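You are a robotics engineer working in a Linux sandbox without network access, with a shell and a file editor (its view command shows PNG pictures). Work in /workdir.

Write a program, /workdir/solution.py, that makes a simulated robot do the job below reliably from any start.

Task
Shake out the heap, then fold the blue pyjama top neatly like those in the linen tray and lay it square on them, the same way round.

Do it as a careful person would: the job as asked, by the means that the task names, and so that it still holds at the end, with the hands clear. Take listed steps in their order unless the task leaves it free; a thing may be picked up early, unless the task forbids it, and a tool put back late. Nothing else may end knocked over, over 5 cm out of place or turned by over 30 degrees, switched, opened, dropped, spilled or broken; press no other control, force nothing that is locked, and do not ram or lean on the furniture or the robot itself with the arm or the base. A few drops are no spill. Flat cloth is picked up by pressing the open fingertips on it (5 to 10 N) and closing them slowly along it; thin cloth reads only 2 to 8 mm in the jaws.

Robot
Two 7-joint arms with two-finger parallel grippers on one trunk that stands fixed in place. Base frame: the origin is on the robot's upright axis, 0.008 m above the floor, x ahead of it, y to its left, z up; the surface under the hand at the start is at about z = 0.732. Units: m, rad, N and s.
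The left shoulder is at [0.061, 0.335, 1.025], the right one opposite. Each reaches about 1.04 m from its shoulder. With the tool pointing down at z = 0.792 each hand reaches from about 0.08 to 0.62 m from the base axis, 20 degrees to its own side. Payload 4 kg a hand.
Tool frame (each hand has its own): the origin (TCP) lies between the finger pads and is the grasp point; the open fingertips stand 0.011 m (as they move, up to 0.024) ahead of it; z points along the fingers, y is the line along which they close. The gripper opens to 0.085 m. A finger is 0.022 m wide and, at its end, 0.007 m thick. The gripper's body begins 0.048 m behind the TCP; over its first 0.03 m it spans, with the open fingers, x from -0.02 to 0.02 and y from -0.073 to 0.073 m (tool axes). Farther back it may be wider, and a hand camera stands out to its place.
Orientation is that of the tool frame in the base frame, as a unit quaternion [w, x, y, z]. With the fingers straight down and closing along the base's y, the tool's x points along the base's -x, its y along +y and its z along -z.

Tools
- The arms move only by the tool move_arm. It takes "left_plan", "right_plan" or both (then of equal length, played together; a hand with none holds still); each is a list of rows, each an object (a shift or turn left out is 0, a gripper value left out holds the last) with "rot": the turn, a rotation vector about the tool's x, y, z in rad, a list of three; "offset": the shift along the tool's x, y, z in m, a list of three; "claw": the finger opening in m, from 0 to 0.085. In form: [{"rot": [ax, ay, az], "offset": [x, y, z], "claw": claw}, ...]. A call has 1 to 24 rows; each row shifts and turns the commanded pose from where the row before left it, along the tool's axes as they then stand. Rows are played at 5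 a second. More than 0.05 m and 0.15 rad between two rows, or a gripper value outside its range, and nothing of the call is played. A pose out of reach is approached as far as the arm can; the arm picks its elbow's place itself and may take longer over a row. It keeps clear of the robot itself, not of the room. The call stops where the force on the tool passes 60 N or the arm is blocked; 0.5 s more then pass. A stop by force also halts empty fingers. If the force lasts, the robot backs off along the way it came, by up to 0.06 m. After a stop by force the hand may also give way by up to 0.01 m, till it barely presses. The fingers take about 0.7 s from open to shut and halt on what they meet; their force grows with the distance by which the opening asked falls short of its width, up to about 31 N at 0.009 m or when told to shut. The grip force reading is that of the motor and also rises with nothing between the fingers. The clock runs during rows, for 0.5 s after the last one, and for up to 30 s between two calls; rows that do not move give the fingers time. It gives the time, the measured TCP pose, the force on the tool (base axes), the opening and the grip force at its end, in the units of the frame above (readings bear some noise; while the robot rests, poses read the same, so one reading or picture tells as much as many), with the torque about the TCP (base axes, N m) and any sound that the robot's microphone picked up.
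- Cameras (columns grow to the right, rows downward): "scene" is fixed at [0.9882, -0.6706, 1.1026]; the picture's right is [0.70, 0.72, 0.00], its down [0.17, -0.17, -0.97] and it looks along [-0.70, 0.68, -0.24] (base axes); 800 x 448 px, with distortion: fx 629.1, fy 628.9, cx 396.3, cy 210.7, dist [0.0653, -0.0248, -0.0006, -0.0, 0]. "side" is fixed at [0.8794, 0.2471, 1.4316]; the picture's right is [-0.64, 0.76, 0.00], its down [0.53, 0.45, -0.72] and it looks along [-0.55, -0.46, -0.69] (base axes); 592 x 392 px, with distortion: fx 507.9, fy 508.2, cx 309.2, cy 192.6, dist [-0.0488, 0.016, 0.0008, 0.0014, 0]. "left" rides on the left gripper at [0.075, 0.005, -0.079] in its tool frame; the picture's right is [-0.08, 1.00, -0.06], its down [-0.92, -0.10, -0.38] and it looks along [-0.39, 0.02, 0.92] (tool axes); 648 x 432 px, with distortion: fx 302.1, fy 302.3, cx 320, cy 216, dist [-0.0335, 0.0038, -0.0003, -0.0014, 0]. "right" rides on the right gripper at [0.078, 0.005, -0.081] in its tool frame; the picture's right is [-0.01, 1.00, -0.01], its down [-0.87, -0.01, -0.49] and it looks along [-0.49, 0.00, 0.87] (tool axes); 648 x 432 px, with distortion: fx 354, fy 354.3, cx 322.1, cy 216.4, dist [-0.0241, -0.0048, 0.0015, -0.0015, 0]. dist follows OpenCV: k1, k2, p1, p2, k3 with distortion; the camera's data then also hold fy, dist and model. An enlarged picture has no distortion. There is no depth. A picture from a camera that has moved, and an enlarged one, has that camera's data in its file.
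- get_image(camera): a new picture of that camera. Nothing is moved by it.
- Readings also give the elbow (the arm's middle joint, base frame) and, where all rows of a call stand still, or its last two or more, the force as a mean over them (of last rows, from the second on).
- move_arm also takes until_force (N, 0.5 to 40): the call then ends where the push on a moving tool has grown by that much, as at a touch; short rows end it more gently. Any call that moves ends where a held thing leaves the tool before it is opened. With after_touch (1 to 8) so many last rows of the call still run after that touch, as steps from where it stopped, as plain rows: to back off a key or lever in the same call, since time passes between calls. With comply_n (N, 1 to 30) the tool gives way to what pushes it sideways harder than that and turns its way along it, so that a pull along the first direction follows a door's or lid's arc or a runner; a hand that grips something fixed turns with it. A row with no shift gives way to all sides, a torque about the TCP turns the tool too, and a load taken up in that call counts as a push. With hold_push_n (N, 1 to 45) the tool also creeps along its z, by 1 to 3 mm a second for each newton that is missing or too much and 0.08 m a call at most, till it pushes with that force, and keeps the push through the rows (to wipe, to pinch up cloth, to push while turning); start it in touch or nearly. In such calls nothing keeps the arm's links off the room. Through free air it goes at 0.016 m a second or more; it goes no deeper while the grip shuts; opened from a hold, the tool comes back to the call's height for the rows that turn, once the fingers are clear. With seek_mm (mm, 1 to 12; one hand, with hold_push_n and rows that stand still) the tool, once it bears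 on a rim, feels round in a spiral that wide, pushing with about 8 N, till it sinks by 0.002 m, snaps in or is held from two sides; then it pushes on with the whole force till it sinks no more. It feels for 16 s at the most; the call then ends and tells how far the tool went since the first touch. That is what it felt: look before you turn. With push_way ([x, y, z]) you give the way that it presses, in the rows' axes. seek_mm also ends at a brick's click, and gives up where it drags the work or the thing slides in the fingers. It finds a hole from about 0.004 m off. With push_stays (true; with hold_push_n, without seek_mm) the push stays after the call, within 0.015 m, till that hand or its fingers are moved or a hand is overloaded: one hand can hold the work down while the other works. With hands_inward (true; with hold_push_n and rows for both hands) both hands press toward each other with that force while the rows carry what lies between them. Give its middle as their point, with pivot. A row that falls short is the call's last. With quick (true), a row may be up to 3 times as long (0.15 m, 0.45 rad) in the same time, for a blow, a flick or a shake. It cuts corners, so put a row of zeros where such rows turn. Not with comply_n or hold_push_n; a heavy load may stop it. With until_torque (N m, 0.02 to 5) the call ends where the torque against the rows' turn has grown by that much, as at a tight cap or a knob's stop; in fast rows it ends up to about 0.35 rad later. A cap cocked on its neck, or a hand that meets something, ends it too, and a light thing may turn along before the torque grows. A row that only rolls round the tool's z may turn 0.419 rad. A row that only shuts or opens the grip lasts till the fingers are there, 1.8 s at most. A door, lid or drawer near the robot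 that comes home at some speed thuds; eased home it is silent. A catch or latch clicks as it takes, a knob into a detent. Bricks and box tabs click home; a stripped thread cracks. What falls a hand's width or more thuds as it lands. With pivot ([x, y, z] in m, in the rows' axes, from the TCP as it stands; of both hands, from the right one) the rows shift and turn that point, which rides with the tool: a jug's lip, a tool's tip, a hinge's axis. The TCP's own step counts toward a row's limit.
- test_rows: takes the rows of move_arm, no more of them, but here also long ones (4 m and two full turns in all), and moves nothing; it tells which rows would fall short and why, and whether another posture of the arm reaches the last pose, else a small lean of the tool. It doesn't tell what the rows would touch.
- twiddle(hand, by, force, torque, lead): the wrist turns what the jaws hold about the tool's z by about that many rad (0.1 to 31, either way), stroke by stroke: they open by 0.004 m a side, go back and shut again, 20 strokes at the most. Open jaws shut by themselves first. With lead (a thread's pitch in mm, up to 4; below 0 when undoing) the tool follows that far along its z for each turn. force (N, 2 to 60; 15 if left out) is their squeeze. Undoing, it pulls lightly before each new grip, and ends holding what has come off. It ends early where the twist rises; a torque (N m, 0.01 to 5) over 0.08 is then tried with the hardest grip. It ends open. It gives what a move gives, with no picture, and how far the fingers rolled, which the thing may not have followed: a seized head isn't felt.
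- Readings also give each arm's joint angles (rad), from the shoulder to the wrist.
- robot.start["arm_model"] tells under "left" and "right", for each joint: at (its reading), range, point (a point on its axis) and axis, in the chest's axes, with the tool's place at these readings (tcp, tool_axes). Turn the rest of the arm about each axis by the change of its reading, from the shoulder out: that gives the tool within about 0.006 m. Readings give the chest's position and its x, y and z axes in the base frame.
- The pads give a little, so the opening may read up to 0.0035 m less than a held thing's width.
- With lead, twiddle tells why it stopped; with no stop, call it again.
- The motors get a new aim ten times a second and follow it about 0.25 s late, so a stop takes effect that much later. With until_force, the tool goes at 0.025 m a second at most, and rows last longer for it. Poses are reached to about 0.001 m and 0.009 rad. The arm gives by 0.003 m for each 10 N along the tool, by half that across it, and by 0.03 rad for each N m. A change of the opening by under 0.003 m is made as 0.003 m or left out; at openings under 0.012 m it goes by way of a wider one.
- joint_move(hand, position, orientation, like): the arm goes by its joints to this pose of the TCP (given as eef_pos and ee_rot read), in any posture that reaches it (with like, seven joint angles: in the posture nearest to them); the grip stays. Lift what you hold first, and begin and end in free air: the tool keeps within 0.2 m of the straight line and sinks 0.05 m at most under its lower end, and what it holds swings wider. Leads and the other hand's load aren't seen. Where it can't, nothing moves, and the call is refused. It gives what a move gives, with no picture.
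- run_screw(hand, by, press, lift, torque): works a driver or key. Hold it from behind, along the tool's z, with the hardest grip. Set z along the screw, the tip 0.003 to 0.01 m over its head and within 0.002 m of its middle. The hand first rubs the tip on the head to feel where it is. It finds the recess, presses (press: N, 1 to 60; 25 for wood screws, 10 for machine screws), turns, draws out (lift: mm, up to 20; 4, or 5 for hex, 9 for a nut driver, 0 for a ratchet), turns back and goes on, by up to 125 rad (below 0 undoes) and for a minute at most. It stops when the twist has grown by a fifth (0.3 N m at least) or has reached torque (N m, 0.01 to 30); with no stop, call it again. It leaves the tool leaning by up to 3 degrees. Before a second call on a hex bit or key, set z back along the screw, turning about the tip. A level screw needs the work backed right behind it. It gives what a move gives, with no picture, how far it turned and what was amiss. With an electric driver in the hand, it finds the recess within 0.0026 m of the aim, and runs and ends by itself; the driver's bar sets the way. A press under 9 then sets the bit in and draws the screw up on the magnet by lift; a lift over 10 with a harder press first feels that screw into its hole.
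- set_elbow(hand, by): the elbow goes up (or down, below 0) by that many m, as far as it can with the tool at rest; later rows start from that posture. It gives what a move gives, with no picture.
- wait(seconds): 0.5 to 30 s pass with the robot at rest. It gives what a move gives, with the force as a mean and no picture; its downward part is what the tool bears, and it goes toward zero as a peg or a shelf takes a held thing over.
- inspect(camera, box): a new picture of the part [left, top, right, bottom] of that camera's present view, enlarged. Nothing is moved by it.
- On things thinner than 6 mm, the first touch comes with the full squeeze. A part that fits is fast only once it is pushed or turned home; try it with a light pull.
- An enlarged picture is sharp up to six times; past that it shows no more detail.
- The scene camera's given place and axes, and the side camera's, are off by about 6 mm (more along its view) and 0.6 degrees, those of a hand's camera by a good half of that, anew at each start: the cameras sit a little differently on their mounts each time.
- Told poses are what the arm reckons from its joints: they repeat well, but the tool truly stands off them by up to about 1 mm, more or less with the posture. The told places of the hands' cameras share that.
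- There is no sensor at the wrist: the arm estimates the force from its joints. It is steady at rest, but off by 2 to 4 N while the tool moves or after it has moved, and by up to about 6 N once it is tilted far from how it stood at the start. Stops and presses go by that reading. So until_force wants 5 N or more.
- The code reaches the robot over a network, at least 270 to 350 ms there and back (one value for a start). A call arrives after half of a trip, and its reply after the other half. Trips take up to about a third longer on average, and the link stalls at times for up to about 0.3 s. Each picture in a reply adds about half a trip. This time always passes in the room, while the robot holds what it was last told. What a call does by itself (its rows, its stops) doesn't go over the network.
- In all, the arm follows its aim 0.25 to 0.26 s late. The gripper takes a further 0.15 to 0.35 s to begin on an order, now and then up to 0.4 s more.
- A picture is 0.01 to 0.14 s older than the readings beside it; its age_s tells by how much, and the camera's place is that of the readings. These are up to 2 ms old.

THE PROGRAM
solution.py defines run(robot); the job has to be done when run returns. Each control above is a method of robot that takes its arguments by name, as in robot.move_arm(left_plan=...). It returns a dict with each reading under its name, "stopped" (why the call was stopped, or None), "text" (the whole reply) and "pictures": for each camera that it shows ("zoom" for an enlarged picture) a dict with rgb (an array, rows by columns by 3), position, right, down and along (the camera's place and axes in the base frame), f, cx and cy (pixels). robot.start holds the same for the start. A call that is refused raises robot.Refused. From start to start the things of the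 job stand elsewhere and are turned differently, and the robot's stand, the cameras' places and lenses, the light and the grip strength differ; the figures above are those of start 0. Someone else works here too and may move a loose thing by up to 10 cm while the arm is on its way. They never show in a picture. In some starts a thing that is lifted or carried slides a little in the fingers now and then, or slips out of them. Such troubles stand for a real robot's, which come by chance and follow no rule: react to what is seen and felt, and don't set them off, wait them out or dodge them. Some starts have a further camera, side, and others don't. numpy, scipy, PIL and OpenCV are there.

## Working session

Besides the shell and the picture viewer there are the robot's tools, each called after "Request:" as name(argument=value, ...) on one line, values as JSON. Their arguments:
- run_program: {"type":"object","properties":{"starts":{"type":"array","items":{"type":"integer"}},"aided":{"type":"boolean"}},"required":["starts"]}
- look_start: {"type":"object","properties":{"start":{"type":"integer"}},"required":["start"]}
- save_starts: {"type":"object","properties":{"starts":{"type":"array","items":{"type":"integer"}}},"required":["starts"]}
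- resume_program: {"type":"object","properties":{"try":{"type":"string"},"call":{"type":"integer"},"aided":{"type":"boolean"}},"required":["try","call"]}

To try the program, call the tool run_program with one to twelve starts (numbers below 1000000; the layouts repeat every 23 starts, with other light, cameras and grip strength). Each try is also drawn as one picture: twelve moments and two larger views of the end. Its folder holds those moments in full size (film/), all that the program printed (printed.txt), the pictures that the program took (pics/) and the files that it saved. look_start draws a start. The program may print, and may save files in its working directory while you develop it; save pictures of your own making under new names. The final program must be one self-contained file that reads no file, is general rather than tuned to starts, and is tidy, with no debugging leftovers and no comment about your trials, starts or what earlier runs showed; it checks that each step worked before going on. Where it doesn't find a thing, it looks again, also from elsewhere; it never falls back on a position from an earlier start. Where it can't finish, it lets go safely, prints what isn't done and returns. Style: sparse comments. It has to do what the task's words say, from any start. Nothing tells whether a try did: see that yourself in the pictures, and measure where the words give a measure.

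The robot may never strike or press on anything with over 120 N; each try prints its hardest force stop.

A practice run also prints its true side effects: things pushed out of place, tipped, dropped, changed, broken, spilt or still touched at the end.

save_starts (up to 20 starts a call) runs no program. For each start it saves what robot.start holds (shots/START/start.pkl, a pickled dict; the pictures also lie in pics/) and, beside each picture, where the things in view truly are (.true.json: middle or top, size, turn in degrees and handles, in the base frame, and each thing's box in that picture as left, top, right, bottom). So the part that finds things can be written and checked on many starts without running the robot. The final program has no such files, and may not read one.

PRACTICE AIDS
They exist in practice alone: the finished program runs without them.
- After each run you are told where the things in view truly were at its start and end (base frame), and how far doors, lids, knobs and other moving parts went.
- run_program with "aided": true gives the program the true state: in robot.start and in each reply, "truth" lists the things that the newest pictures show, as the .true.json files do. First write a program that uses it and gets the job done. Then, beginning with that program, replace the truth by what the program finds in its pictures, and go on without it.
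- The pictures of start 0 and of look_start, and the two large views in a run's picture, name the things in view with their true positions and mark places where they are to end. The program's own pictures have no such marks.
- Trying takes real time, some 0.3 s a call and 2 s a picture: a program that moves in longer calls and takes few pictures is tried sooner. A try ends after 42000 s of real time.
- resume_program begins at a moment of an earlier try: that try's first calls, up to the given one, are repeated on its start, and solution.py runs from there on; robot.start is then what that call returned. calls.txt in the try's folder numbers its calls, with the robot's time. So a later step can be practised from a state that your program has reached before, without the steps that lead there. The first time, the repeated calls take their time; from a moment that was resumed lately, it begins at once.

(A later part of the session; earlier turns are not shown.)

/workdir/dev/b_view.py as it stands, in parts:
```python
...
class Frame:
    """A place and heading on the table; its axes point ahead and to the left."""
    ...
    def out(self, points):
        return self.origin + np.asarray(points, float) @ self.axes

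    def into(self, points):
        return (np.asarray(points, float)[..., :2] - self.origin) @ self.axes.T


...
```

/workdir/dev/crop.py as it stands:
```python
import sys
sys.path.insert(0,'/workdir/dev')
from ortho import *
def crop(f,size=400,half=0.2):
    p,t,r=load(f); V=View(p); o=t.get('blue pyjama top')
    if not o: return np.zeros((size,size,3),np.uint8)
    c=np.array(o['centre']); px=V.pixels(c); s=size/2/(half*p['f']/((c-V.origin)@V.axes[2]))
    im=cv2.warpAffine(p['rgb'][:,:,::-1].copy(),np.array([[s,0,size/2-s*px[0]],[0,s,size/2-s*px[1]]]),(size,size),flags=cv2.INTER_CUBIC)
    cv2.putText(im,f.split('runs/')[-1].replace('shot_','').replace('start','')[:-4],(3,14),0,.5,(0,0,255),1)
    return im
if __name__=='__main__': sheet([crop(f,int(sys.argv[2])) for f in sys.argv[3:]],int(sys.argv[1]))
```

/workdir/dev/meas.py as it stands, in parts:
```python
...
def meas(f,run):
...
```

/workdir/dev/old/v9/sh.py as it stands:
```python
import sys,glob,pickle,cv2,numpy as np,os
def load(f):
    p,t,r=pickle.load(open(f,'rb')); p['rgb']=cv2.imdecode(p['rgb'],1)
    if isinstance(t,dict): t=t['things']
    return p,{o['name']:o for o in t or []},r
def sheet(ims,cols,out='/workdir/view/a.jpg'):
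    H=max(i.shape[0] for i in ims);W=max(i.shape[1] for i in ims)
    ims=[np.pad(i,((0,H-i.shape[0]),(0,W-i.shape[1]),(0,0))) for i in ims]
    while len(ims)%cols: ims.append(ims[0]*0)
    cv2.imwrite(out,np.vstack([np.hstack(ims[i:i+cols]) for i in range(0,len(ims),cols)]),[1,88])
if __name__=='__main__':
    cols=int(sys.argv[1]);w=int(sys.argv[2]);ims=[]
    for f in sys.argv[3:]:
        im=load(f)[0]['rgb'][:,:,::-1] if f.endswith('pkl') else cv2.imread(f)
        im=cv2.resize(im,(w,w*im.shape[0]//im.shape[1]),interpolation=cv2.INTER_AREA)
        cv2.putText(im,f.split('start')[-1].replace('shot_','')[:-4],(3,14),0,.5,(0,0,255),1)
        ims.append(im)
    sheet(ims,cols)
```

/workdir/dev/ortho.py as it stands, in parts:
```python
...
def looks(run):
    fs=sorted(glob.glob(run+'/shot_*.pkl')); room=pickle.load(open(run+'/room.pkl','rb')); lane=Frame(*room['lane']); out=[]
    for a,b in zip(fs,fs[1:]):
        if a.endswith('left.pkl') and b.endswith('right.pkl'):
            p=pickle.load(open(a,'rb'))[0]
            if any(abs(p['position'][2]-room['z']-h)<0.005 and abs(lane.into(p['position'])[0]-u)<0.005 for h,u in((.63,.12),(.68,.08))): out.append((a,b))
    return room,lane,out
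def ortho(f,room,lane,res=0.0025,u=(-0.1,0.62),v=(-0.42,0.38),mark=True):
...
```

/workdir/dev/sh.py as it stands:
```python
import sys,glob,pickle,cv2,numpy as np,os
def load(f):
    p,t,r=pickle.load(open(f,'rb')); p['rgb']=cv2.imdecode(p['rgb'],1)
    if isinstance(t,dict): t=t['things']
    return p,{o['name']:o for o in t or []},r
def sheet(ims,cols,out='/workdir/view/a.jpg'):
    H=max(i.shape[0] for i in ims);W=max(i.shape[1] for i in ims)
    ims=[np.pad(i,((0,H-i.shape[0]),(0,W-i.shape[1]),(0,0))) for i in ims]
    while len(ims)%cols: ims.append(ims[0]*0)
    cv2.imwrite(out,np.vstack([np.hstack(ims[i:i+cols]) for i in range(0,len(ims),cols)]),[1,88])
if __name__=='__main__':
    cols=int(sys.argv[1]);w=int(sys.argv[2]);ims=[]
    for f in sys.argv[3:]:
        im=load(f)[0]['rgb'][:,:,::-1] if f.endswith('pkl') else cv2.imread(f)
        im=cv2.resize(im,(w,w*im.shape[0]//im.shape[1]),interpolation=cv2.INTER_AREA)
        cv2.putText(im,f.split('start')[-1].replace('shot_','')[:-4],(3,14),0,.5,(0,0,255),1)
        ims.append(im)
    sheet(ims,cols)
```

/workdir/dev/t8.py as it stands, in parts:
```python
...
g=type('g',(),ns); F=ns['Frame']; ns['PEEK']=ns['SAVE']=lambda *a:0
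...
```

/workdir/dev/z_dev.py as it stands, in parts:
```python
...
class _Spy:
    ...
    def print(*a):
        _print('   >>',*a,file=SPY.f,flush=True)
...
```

View /workdir/view/a.jpg

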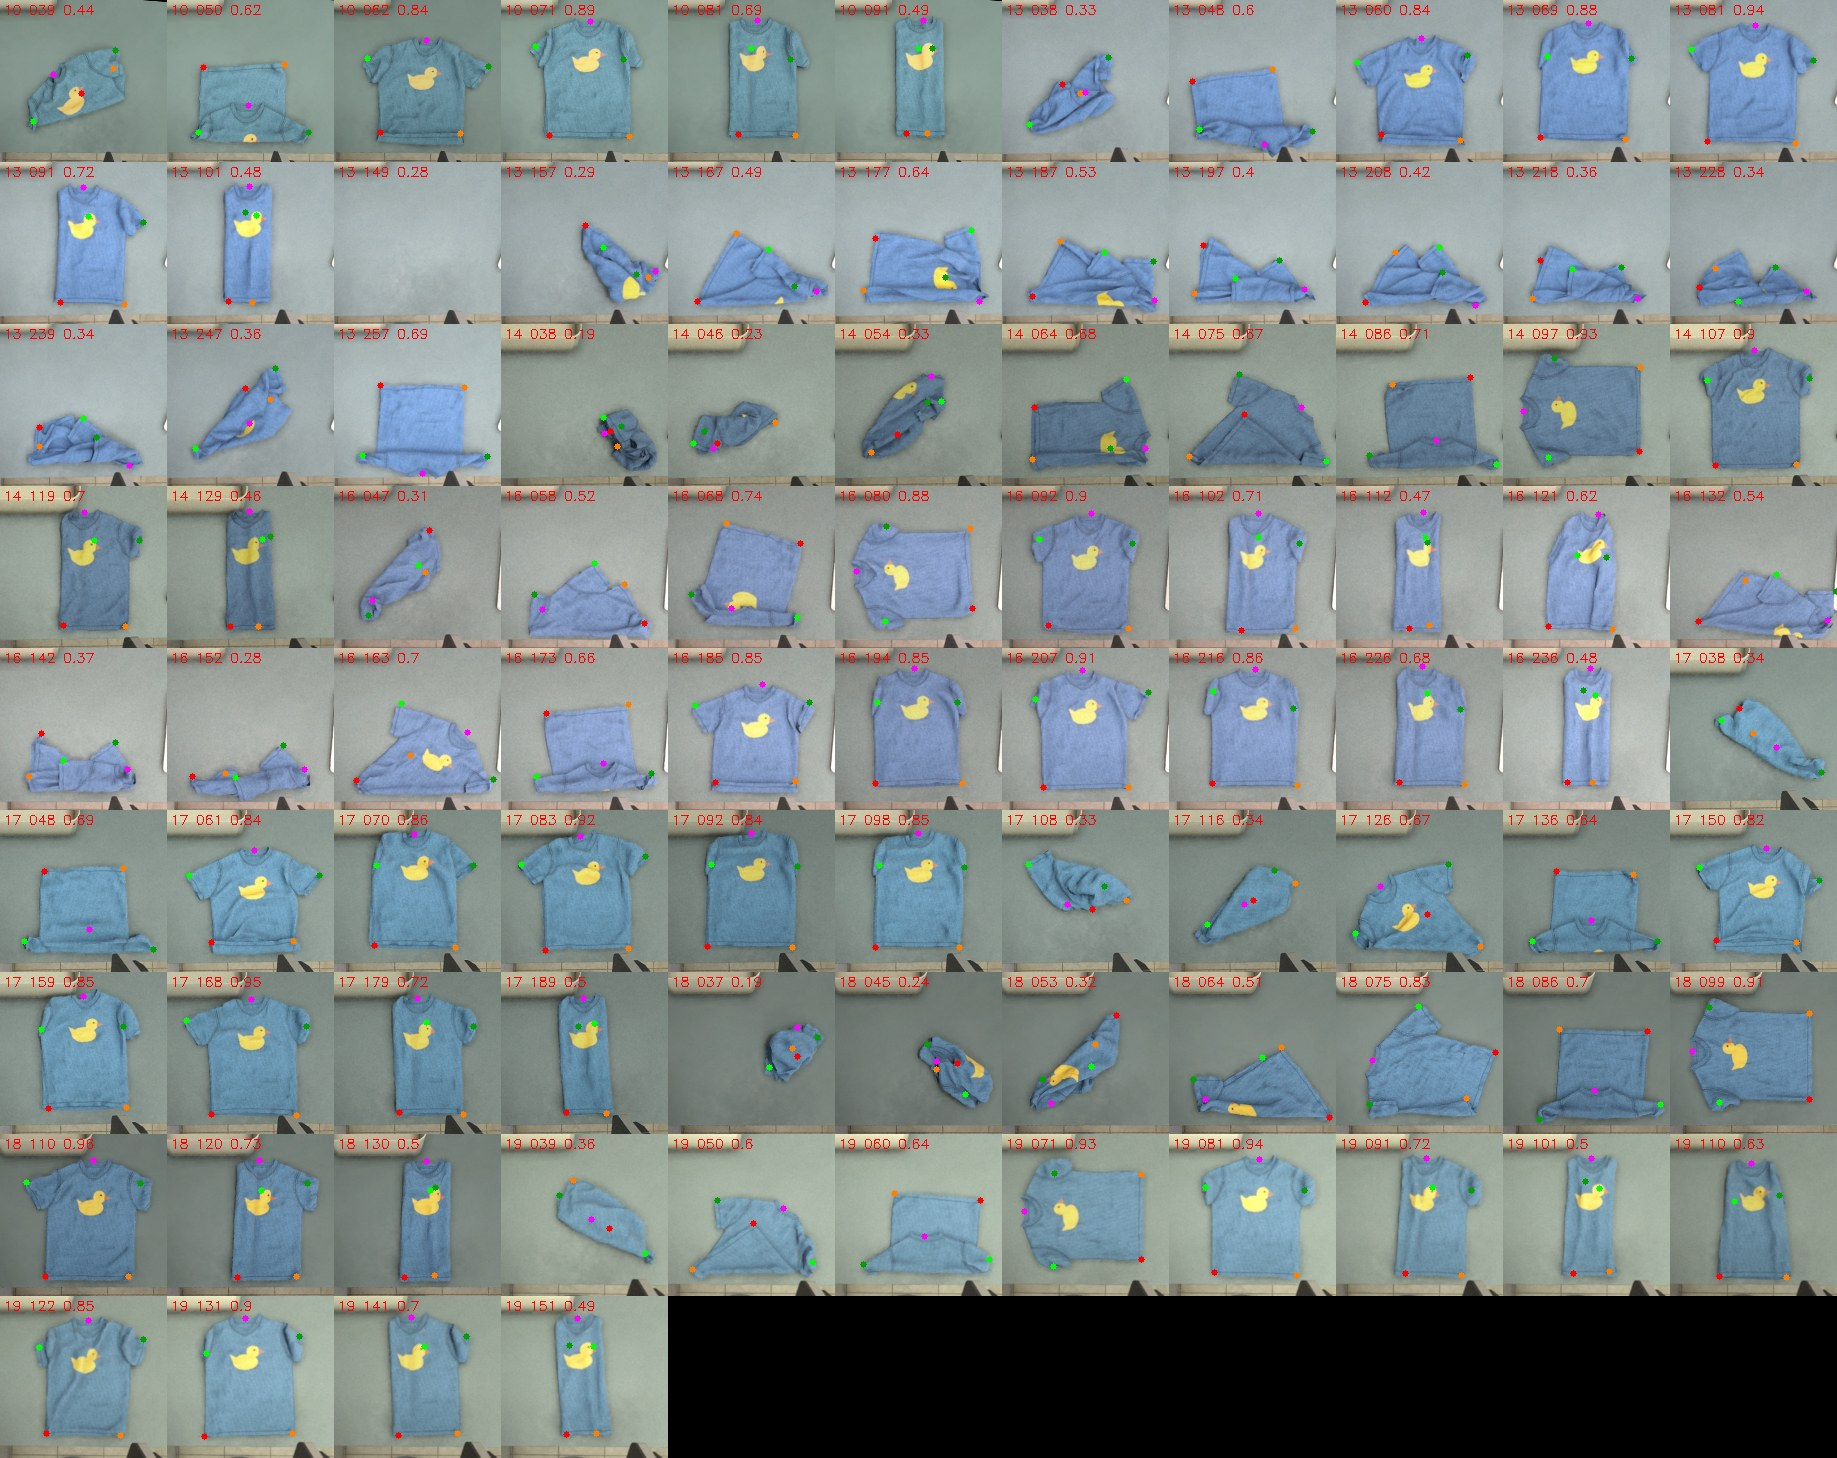

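```bash
cd /workdir/dev && ls ../runs/015_start14/shot_1[2-6]*; python3 sh.py 3 520 ../runs/015_start14/shot_1[3-5]*.pkl
```

```text
../runs/015_start14/shot_120_right.pkl
../runs/015_start14/shot_124_side.pkl
../runs/015_start14/shot_125_scene.pkl
../runs/015_start14/shot_129_left.pkl
../runs/015_start14/shot_130_right.pkl
../runs/015_start14/shot_134_right.pkl
../runs/015_start14/shot_139_right.pkl
../runs/015_start14/shot_141_right.pkl
../runs/015_start14/shot_143_right.pkl
../runs/015_start14/shot_149_right.pkl
../runs/015_start14/shot_154_side.pkl
../runs/015_start14/shot_155_scene.pkl
../runs/015_start14/shot_158_side.pkl
../runs/015_start14/shot_159_scene.pkl
../runs/015_start14/shot_163_right.pkl
../runs/015_start14/shot_165_right.pkl
../runs/015_start14/shot_168_right.pkl
```

View /workdir/view/a.jpg

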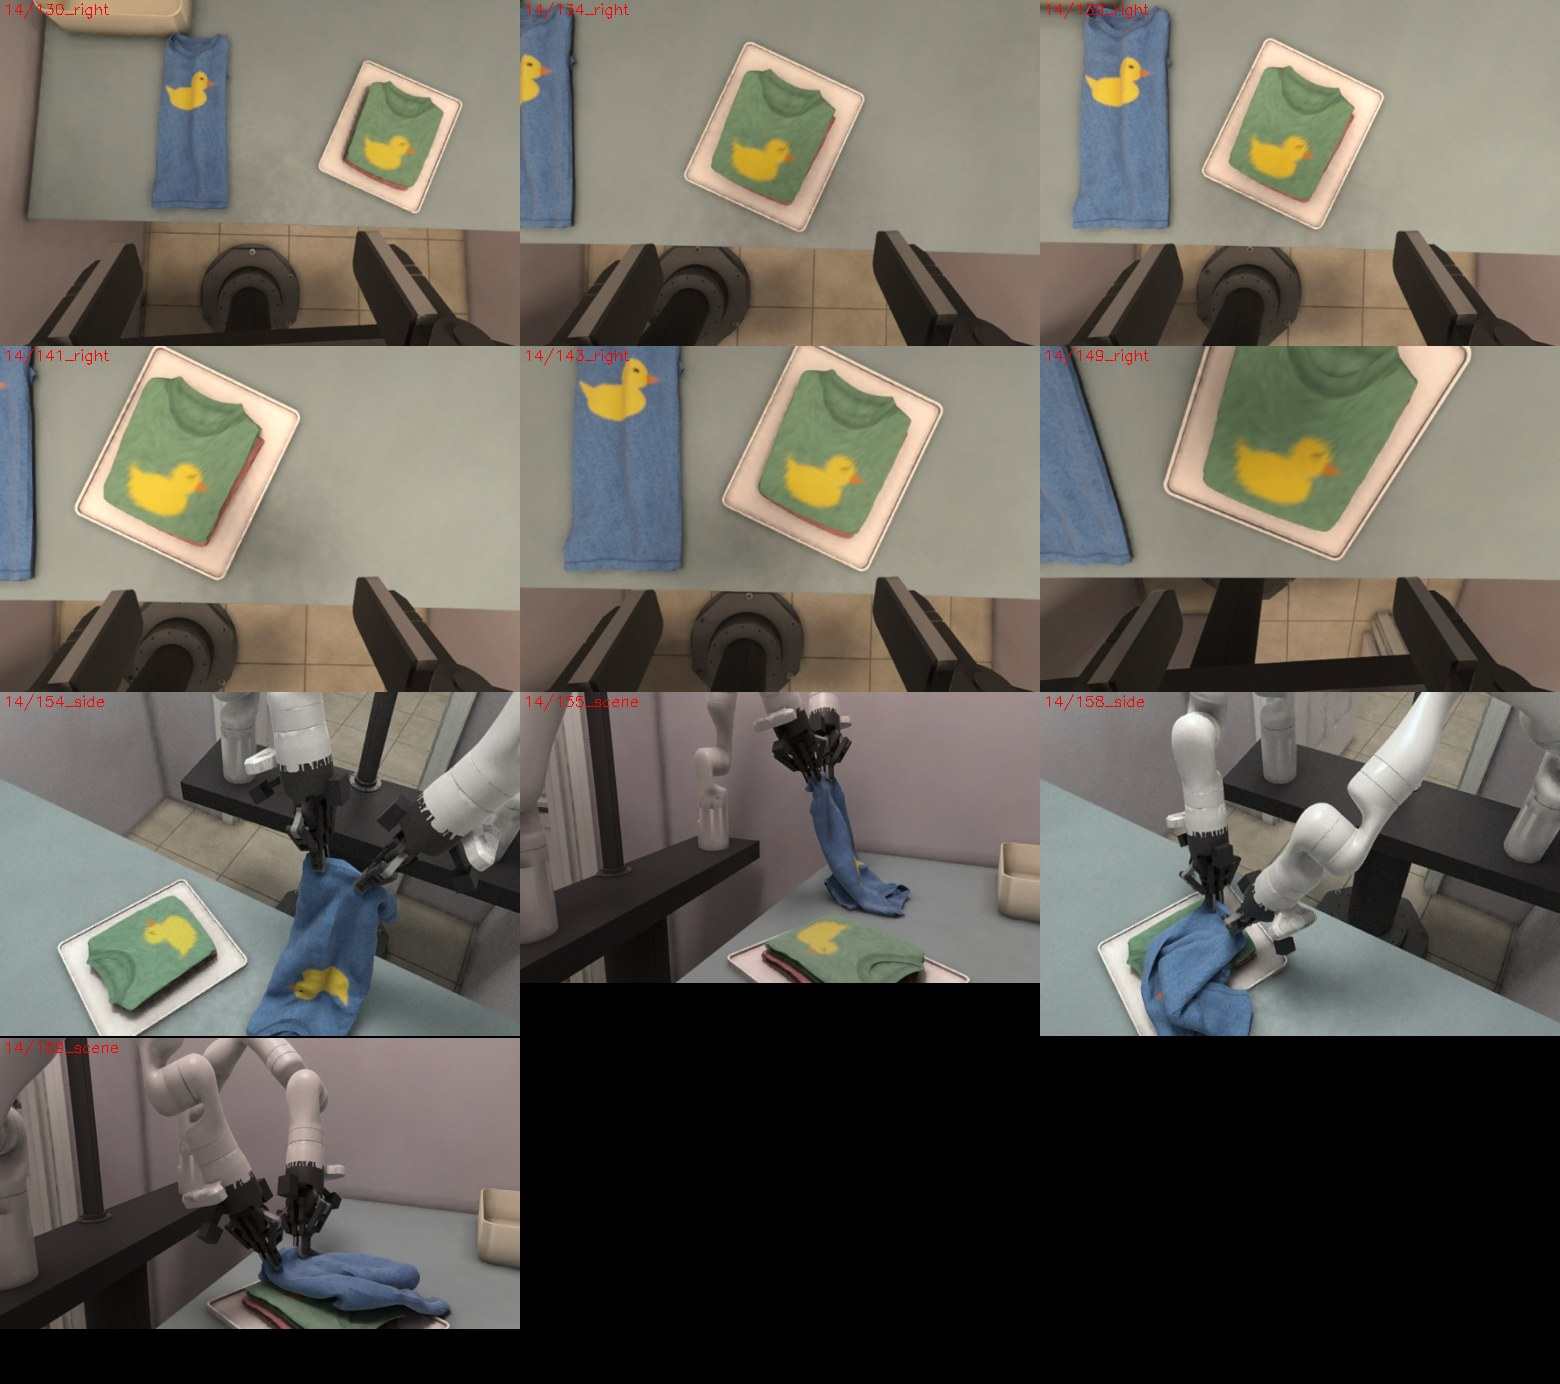

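```bash
cd /workdir/dev && grep -E -A2 '^#14[4-9] ' ../runs/015_start14/log.txt | cut -c1-260; for s in 8 9 10 11 12 13 14 15 16 17 18 19; do python3 - <<E
import pickle,re,numpy as np
from ortho import *
r=pickle.load(open('../runs/015_start$s/room.pkl','rb')); lane=Frame(*r['lane']); c=Frame(*r['corner'])
L=open('../runs/015_start$s/log.txt').read()
t=[[float(x) for x in re.findall(r'-?\d+\.?\d*',l)] for l in re.findall(r'>> tub (.*)',L)]
t=max(t,key=lambda v:v[0]); f=Frame(t[:2],t[2]); 
room,lane,LL=looks('../runs/015_start$s'); o=load(LL[1][0])[1].get('wash tub'); g=Frame(o['centre'],o['yaw']+90); 
cs=lane.into(g.out(np.array([[-1,-1],[-1,1]])*np.array(o['size'][:2])[::-1]/2))
print($s,'lane',lane.origin.round(3),round(lane.head,1),'wall',c.into(lane.origin)[1].round(2),'rim',cs.round(3).tolist(),o['size'],'depth',round(r['depth'],3))
E
done; cat t8.py mock.py
```

```text
#144 [3840s] t=420.6 move_arm right_plan=4 quick=True | R [ 0.605 -0.206  0.846] F[-0.3  1.8  1.3] w0.0 ey-0.26 q[ 0.3  0.8  0.1  1.4 -0.1  1.  -0.2]
#145 [3846s] t=425.5 move_arm right_plan=24 until_force=7 | R [ 0.606 -0.208  0.798] F[-0.7  1.3  5.1] w0.0 ey-0.25 q[ 0.3  0.8  0.1  1.4 -0.1  0.9 -0.2]
      !! stopped in row 20 (right hand): the force on the tool changed by as much as was asked; the commanded pose now lies on the row's line, as far along as the tool got
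#146 [3848s] t=426.9 move_arm right_plan=2 quick=True | R [ 0.604 -0.209  0.92 ] F[0.5 1.4 0.5] w0.0 ey-0.27 q[ 0.3  0.7  0.1  1.3 -0.1  1.2 -0.2]
#147 [3851s] t=429.5 move_arm left_plan=2 right_plan=2 | L [0.558 0.322 1.313] F[-2.8  0.3  3.3] w85.2 ey0.32 q[ 0.2  0.1  0.2  1.  -0.   1.5  0. ] | R [ 0.605 -0.208  1.   ] F[1.3 2.4 0.1] w85.2 ey-0.27 q[ 0.3  0.6  0.1  1.1 -0.1  1.4 -0.2]
#148 [3852s] t=431.4 joint_move hand=left | L [0.558 0.321 1.232] F[-1.5 -0.7  3.3] w85.2 ey0.33 q[ 0.   0.1  0.   1.3  0.   1.2 -0. ]
#149 [3853s] t=None get_image camera=right
   >> strip [0.27  0.121] -6.5 0.6375125549187081 0.04200000000000004 0.04951226115555951
#150 [3861s] t=435.3 move_arm left_plan=9 right_plan=9 quick=True | L [0.513 0.111 0.762] F[-2.1 -0.7  1.7] w55.2 ey0.24 q[ 0.3  0.8  0.2  1.8 -0.8  0.7 -1. ] | R [0.504 0.041 0.761] F[-0.7 -0.4  1. ] w55.2 ey-0.10 q[ 0.8  0.9  0.4  1.7 -1.1  0.7 -1.3]
from mock import *
from x4 import V
import time,traceback,collections
np.set_printoptions(precision=2,suppress=True,linewidth=200)
ns={}; exec(compile(''.join(open(f).read() for f in ['a_motion.py','b_view.py','b2_shirt.py','c_room.py','d_hands.py','e_job.py']),'sol','exec'),ns); ns['VAR']=V
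g=type('g',(),ns); F=ns['Frame']; ns['PEEK']=ns['SAVE']=lambda *a:0
ns['print']=lambda *a: print('  ',*a) if a[0]=='BARRED' else 0
def rect(fr,a,c): return g.Sight(g.filled(fr.out(np.array([[1,1],[1,-1],[-1,-1],[-1,1]])*[a/2,c/2])),None)
def attempt(name,st,f):
    b=make(ns,'Job',st); log=[]; go=b.go; b.look=lambda: 0
    def go2(*l,**o):
        r=go(*l,**o)
        if b.width('left')<.01 and b.width('right')<.01:
            bar=b.bar(); log.append(' '.join('%s%4d,%3d,%3d'%(h[0],g.wrap(g.yaw_of(b.rot(h))-bar.head),*np.degrees(np.arcsin([b.rot(h)[:2,2]@g.way(bar.head+a) for a in(90,0)]))) for h in g.HANDS))
        return r
    b.go=go2
    try: f(b); b.go=go; g.Job.look(b)
    except ns['Stuck'] as e:
        print(name,st,e,[(f.name,f.lineno) for f in traceback.extract_tb(sys.exc_info()[2])][2:-1],b.joints('left'),b.joints('right'))
    if len(sys.argv)>2: print(name,'%2d'%st,' |'.join(log))
which=sys.argv[1]
for st in ROOMS:
    lane=make(ns,'Job',st).lane; fr=F(lane.out([.25,0]),lane.head); m=g.filled(fr.out(g.PATTERN))
    if 't' in which:
        for side in (1,-1): attempt(f'tuck{side:2d}',st,lambda b:b.tuck(m,F(fr.out([0,.09*side]),fr.head),side))
    def stack(b):
        def ft(): b.withdraw({"right": b.eye("right", g.at(b.pile.frame.origin - [0.06, 0], b.z + 0.55))}); return b.pile.frame,[.3,.26]
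        b.find_tray=ft; b.find_pile=lambda v:0; b.silhouette=lambda *a:rect(fr,.43,.168)
        b.stack(); b.close_look(b.pile.frame.origin,0); b.silhouette=lambda *a:rect(b.pile.frame,.23,.22); b.pat(); b.close_look(b.pile.frame.origin,0); b.return_tray(); g.Job.look(b); b.trail(b.pile.frame.origin,.08)
    def tub(b):
        c=[F([.64,b.corner.out([.3,-.37])[1]],8)]
        def ft():
            eye=np.minimum(b.corner.into(c[0].out([.125,.16])) + [-0.075, 0], [0.38, -0.15])
            for e in([.2,-.2],eye): b.withdraw({"left": b.eye("left", g.at(b.corner.out(e), b.z + 0.55), 8)})
            if g.dist(b.pos('left'),b.eye("left", g.at(b.corner.out(e), b.z + 0.55), 8).pos)>.01: print('eye short',st)
            return c[0],np.array([.255,.325])
        b.find_tub=ft; S=b.slide_tub
        def sl(a,goal): c[0]=goal; S(a,goal)
        b.slide_tub=sl; b.park_tub(); b.return_tub(); b.retire()
    if 'b' in which: attempt('tub',st,tub)
    if 's' in which:
        attempt('sh',st,lambda b:b.spread_by_shoulders(m,F(fr.out([.05,0]),fr.head)))
        attempt('shstrip',st,lambda b:b.spread_by_shoulders(rect(fr,.43,.168).mask,F(fr.out([.05,0]),fr.head)))
    if 'p' in which: attempt('stack',st,stack)
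    if 'h' in which:
        attempt('hemside',st,lambda b:b.spread_by_hem(lane.out([[.11,-.2],[.39,-.2]]),True))
        attempt('hemnear',st,lambda b:b.spread_by_hem(lane.out([[.04,.14],[.04,-.14]]),True))
        def far(b,k): b.print_is_ahead=lambda s,f=b.print_is_ahead:(f(s),k)[1]; b.spread_by_hem(lane.out([[.38,.11],[.38,-.17]]),False)
        for k in(0,1): attempt(f'hemfar{k}',st,lambda b:far(b,k))
"""Kinematic stand-in for the robot: renders a flat scene; catches code errors and reach problems."""
import numpy as np, cv2, pickle, sys
from scipy.spatial.transform import Rotation
import vis0
class Mock:
    class Refused(Exception): pass
    def __init__(s,ns,start,corner):
        s.ns=ns; s.start=pickle.load(open(f'/workdir/shots/{start}/start.pkl','rb')); s.things=vis0.truth(start)
        s.arms={h:ns['Arm'](s.start,h) for h in ns['HANDS']}; s.q={h:np.array(s.start[h+'_joint angles']) for h in s.arms}
        s.w={h:0.085 for h in s.arms}; s.t=0; s.start['stopped']=None
    def state(s,stopped=None):
        r={'stopped':stopped,'time':s.t,'text':''}
        for h,a in s.arms.items():
            p,R,P,_=a.forward(s.q[h])
            r.update({h+'_eef_pos':p,h+'_ee_rot':np.roll(Rotation.from_matrix(R).as_quat(),1),h+'_width':max(s.w[h],.003),h+'_joint angles':s.q[h],h+'_contact_force':[0,0,0],h+'_elbow':P[3]})
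        return r
    def joint_move(s,hand,position,orientation,like):
        s.q[hand]=np.array(like); return s.state()
    def get_image(s,camera): return {'pictures':{camera:s.start['pictures'][camera]},'stopped':None}
    def move_arm(s,**k):
        for h,a in s.arms.items():
            p,R,_,_=a.forward(s.q[h]); plan=k.get(h+'_plan',[]); assert len(plan)<=24
            for row in plan:
                m=3 if k.get('quick') else 1
                assert np.linalg.norm(row['offset'])<=.05*m and np.linalg.norm(row['rot'])<=.15*m,row
                p=p+R@row['offset'];R=R@s.ns['turn'](row['rot']); s.q[h],e=a.solve(s.q[h],p,R); s.w[h]=row.get('claw',s.w[h])
        s.t+=0.9+0.2*max(len(k.get(h+'_plan',[])) for h in s.arms)
        return s.state()
ROOMS=list(range(8,20))
def make(ns,cls,st):
    m=Mock(ns,st,None); b=ns[cls](m); F=ns['Frame']; R=pickle.load(open(f'/workdir/runs/009_start{st}/room.pkl','rb'))
    b.corner=F(*R['corner']); b.depth=.8; b.wall_gap=lambda p:-b.corner.into(p)[...,1]
    p=R['pile']; b.z=R['z']; b.pile=ns['Pile'](F(p[0],p[1]),p[2],p[3])
    for h,y in (('right',-.25),('left',.2)): b.unwind(h,*b.eye(h,[.56,y,1.45],12)[:2])
    b.find_lane(); b.silhouette=lambda *a:None; b.view=lambda h:None; b.look(); return bTraceback (most recent call last):
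  File "<stdin>", line 7, in <module>
TypeError: 'NoneType' object is not subscriptable
Traceback (most recent call last):
  File "<stdin>", line 7, in <module>
TypeError: 'NoneType' object is not subscriptable
Traceback (most recent call last):
  File "<stdin>", line 7, in <module>
TypeError: 'NoneType' object is not subscriptable
Traceback (most recent call last):
  File "<stdin>", line 7, in <module>
TypeError: 'NoneType' object is not subscriptable
Traceback (most recent call last):
  File "<stdin>", line 7, in <module>
TypeError: 'NoneType' object is not subscriptable
Traceback (most recent call last):
  File "<stdin>", line 7, in <module>
TypeError: 'NoneType' object is not subscriptable
Traceback (most recent call last):
  File "<stdin>", line 7, in <module>
TypeError: 'NoneType' object is not subscriptable
Traceback (most recent call last):
  File "<stdin>", line 7, in <module>
TypeError: 'NoneType' object is not subscriptable
Traceback (most recent call last):
  File "<stdin>", line 7, in <module>
TypeError: 'NoneType' object is not subscriptable
Traceback (most recent call last):
  File "<stdin>", line 7, in <module>
TypeError: 'NoneType' object is not subscriptable
Traceback (most recent call last):
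  File "<stdin>", line 7, in <module>
TypeError: 'NoneType' object is not subscriptable
Traceback (most recent call last):
  File "<stdin>", line 7, in <module>
TypeError: 'NoneType' object is not subscriptable
```

```bash
cd /workdir/dev && python3 - <<'E'
from crop import *
ims=[]
for s in (8,10,12,15,16,17,18,19):
    for c in('scene','side'):
        fs=sorted(glob.glob(f'../runs/015_start{s}/shot_*_{c}.pkl'))
        if fs: ims.append(crop(fs[-1],450,0.19)[70:380])
sheet(ims,4)
p,t,r=load(fs[-1] if fs else sorted(glob.glob('../runs/015_start19/shot_*_scene.pkl'))[-1])
for k,v in t.items(): print(v)
E
```

```text
{'name': 'blue pyjama top', 'centre': [0.654, -0.26, 0.799], 'corners': [[0.777, -0.195, 0.801], [0.583, -0.152, 0.804], [0.546, -0.317, 0.809], [0.726, -0.379, 0.815]], 'top_z': 0.823, 'own_corners': [[0.758, -0.224, 0.791], [0.728, -0.36, 0.796], [0.714, -0.255, 0.799], [0.679, -0.298, 0.791]], 'lies_open': 0.28, 'neck': [0.758, -0.293, 0.788]}
{'name': 'folded green pyjama top', 'centre': [0.661, -0.258, 0.776], 'size': [0.189, 0.229, 0.021], 'yaw': -105.0, 'tilt': 0, 'foot_top_z': [0.765, 0.786]}
{'name': 'folded pink pyjama top', 'centre': [0.657, -0.266, 0.754], 'size': [0.189, 0.229, 0.021], 'yaw': -108.0, 'tilt': 0, 'foot_top_z': [0.742, 0.767]}
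{'name': 'linen tray', 'centre': [0.659, -0.262, 0.745], 'size': [0.26, 0.3, 0.011], 'yaw': -107.0, 'tilt': 0, 'foot_top_z': [0.739, 0.75]}
```

View /workdir/view/a.jpg

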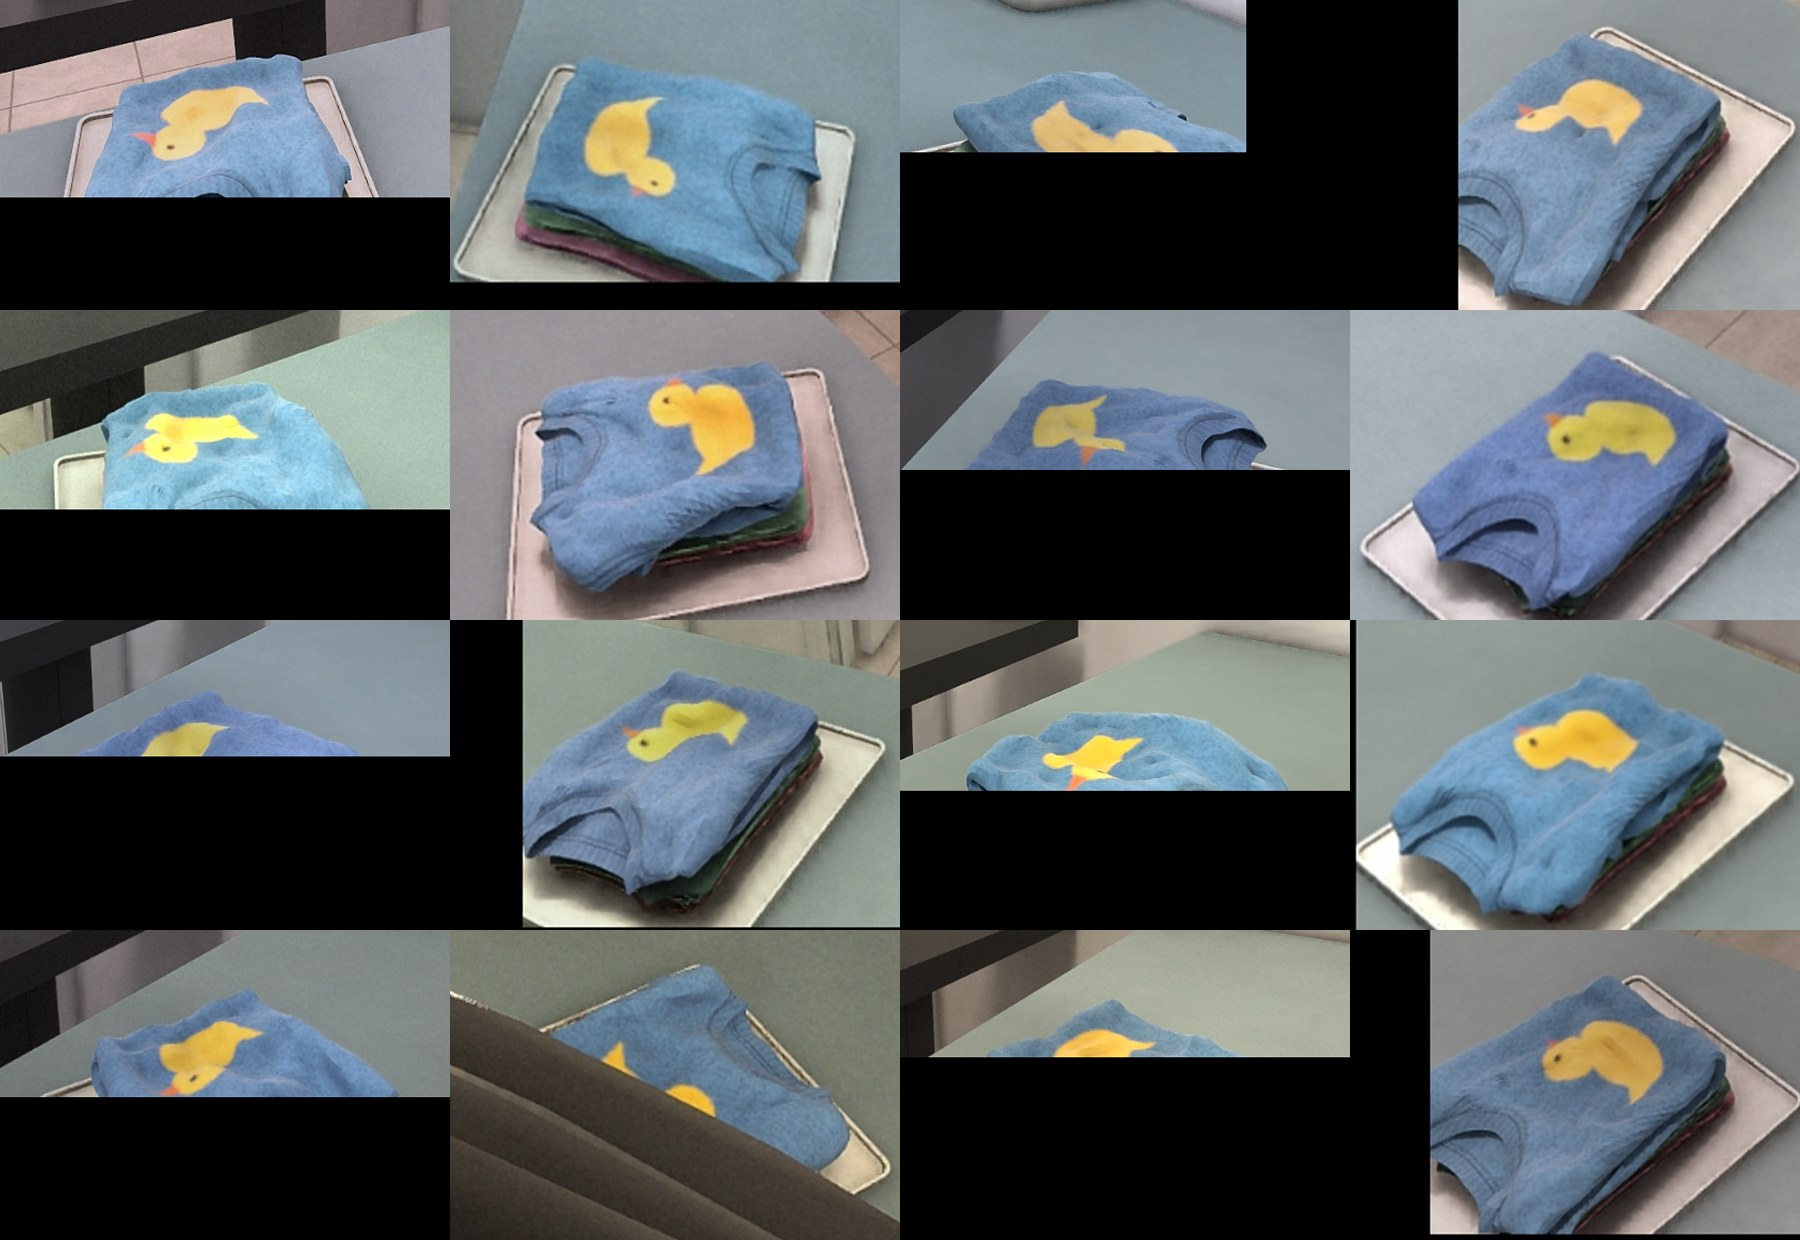

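```bash
cd /workdir/dev && cat > chain.py <<'E'
from ortho import *
from meas import meas
ims=[]
for s in sys.argv[1:]:
    run='../runs/'+s
    room,lane,L=looks(run)
    T=open(run+'/log.txt').read().split('\n')
    def before(key): return [int(re.match(r'#(\d+)',T[i-1]).group(1)) for i,l in enumerate(T) if '>> '+key in l and T[i-1][0]=='#']
    for n in before('strip'):
        u=[k for k in before('untidy') if k>n]
        if not u: continue
        prev=[a for a,b in L if int(a.split('shot_')[1][:3])<n][-3:-1]
        row=[ortho(prev[0],room,lane,0.0015,(0,0.51),(-0.27,0.27)),ortho(prev[1],room,lane,0.0015,(0,0.51),(-0.26,0.13)),ortho(run+'/shot_%03d_right.pkl'%n,room,lane,0.0015,(0,0.51),(-0.13,0.13))]
        m=cv2.resize(meas(run+'/shot_%03d_right.pkl'%u[0],run),None,fx=2/3,fy=2/3,interpolation=cv2.INTER_AREA)
        row.append(np.pad(m[:,15:-15],((0,len(row[0])-len(m)),(0,0),(0,0))))
        ims.append(np.hstack(row))
sheet(ims,2)
E
python3 chain.py 015_start{8,10,12,13,15,16,17,18,19} | cut -c1-110
```

```text
8_204      gre dsize [-6.  8.] turn -3 fill 0.90 far,near,l,r [ 6. -6. -2. 15.] w 169 179 195 202 neck [116. -
10_124     gre dsize [-12.  19.] turn 2 fill 0.91 far,near,l,r [ 1. -8.  3. 18.] w 177 190 201 210 neck [106. 
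12_184     gre dsize [ 3. 17.] turn 0 fill 0.88 far,near,l,r [ 6.  4. 21.  1.] w 172 183 197 211 neck [111.  -
12_350     gre dsize [-2. 27.] turn 0 fill 0.87 far,near,l,r [-3.  6. 17. 14.] w 173 195 215 218 neck [108. -2
13_133     gre dsize [-0. 13.] turn 4 fill 0.88 far,near,l,r [ 8.  1. 16. -0.] w 172 184 199 206 neck [106.  -
15_131     gre dsize [-2. 15.] turn 2 fill 0.90 far,near,l,r [ 9. -4. 14.  5.] w 178 192 203 209 neck [103.  2
16_268     gre dsize [-14.  11.] turn 0 fill 0.89 far,near,l,r [  3. -12.   4.  10.] w 171 177 189 204 neck [1
17_221     gre dsize [-0. 14.] turn 4 fill 0.90 far,near,l,r [ 3.  5. 13.  7.] w 173 189 204 205 neck [118.  -
18_162     gre dsize [-4. 25.] turn -2 fill 0.89 far,near,l,r [ 0.  4.  1. 29.] w 185 200 213 216 neck [105. -
19_183     gre dsize [-6. 18.] turn 1 fill 0.89 far,near,l,r [-1. -0.  4. 20.] w 179 190 200 214 neck [103.  -
```

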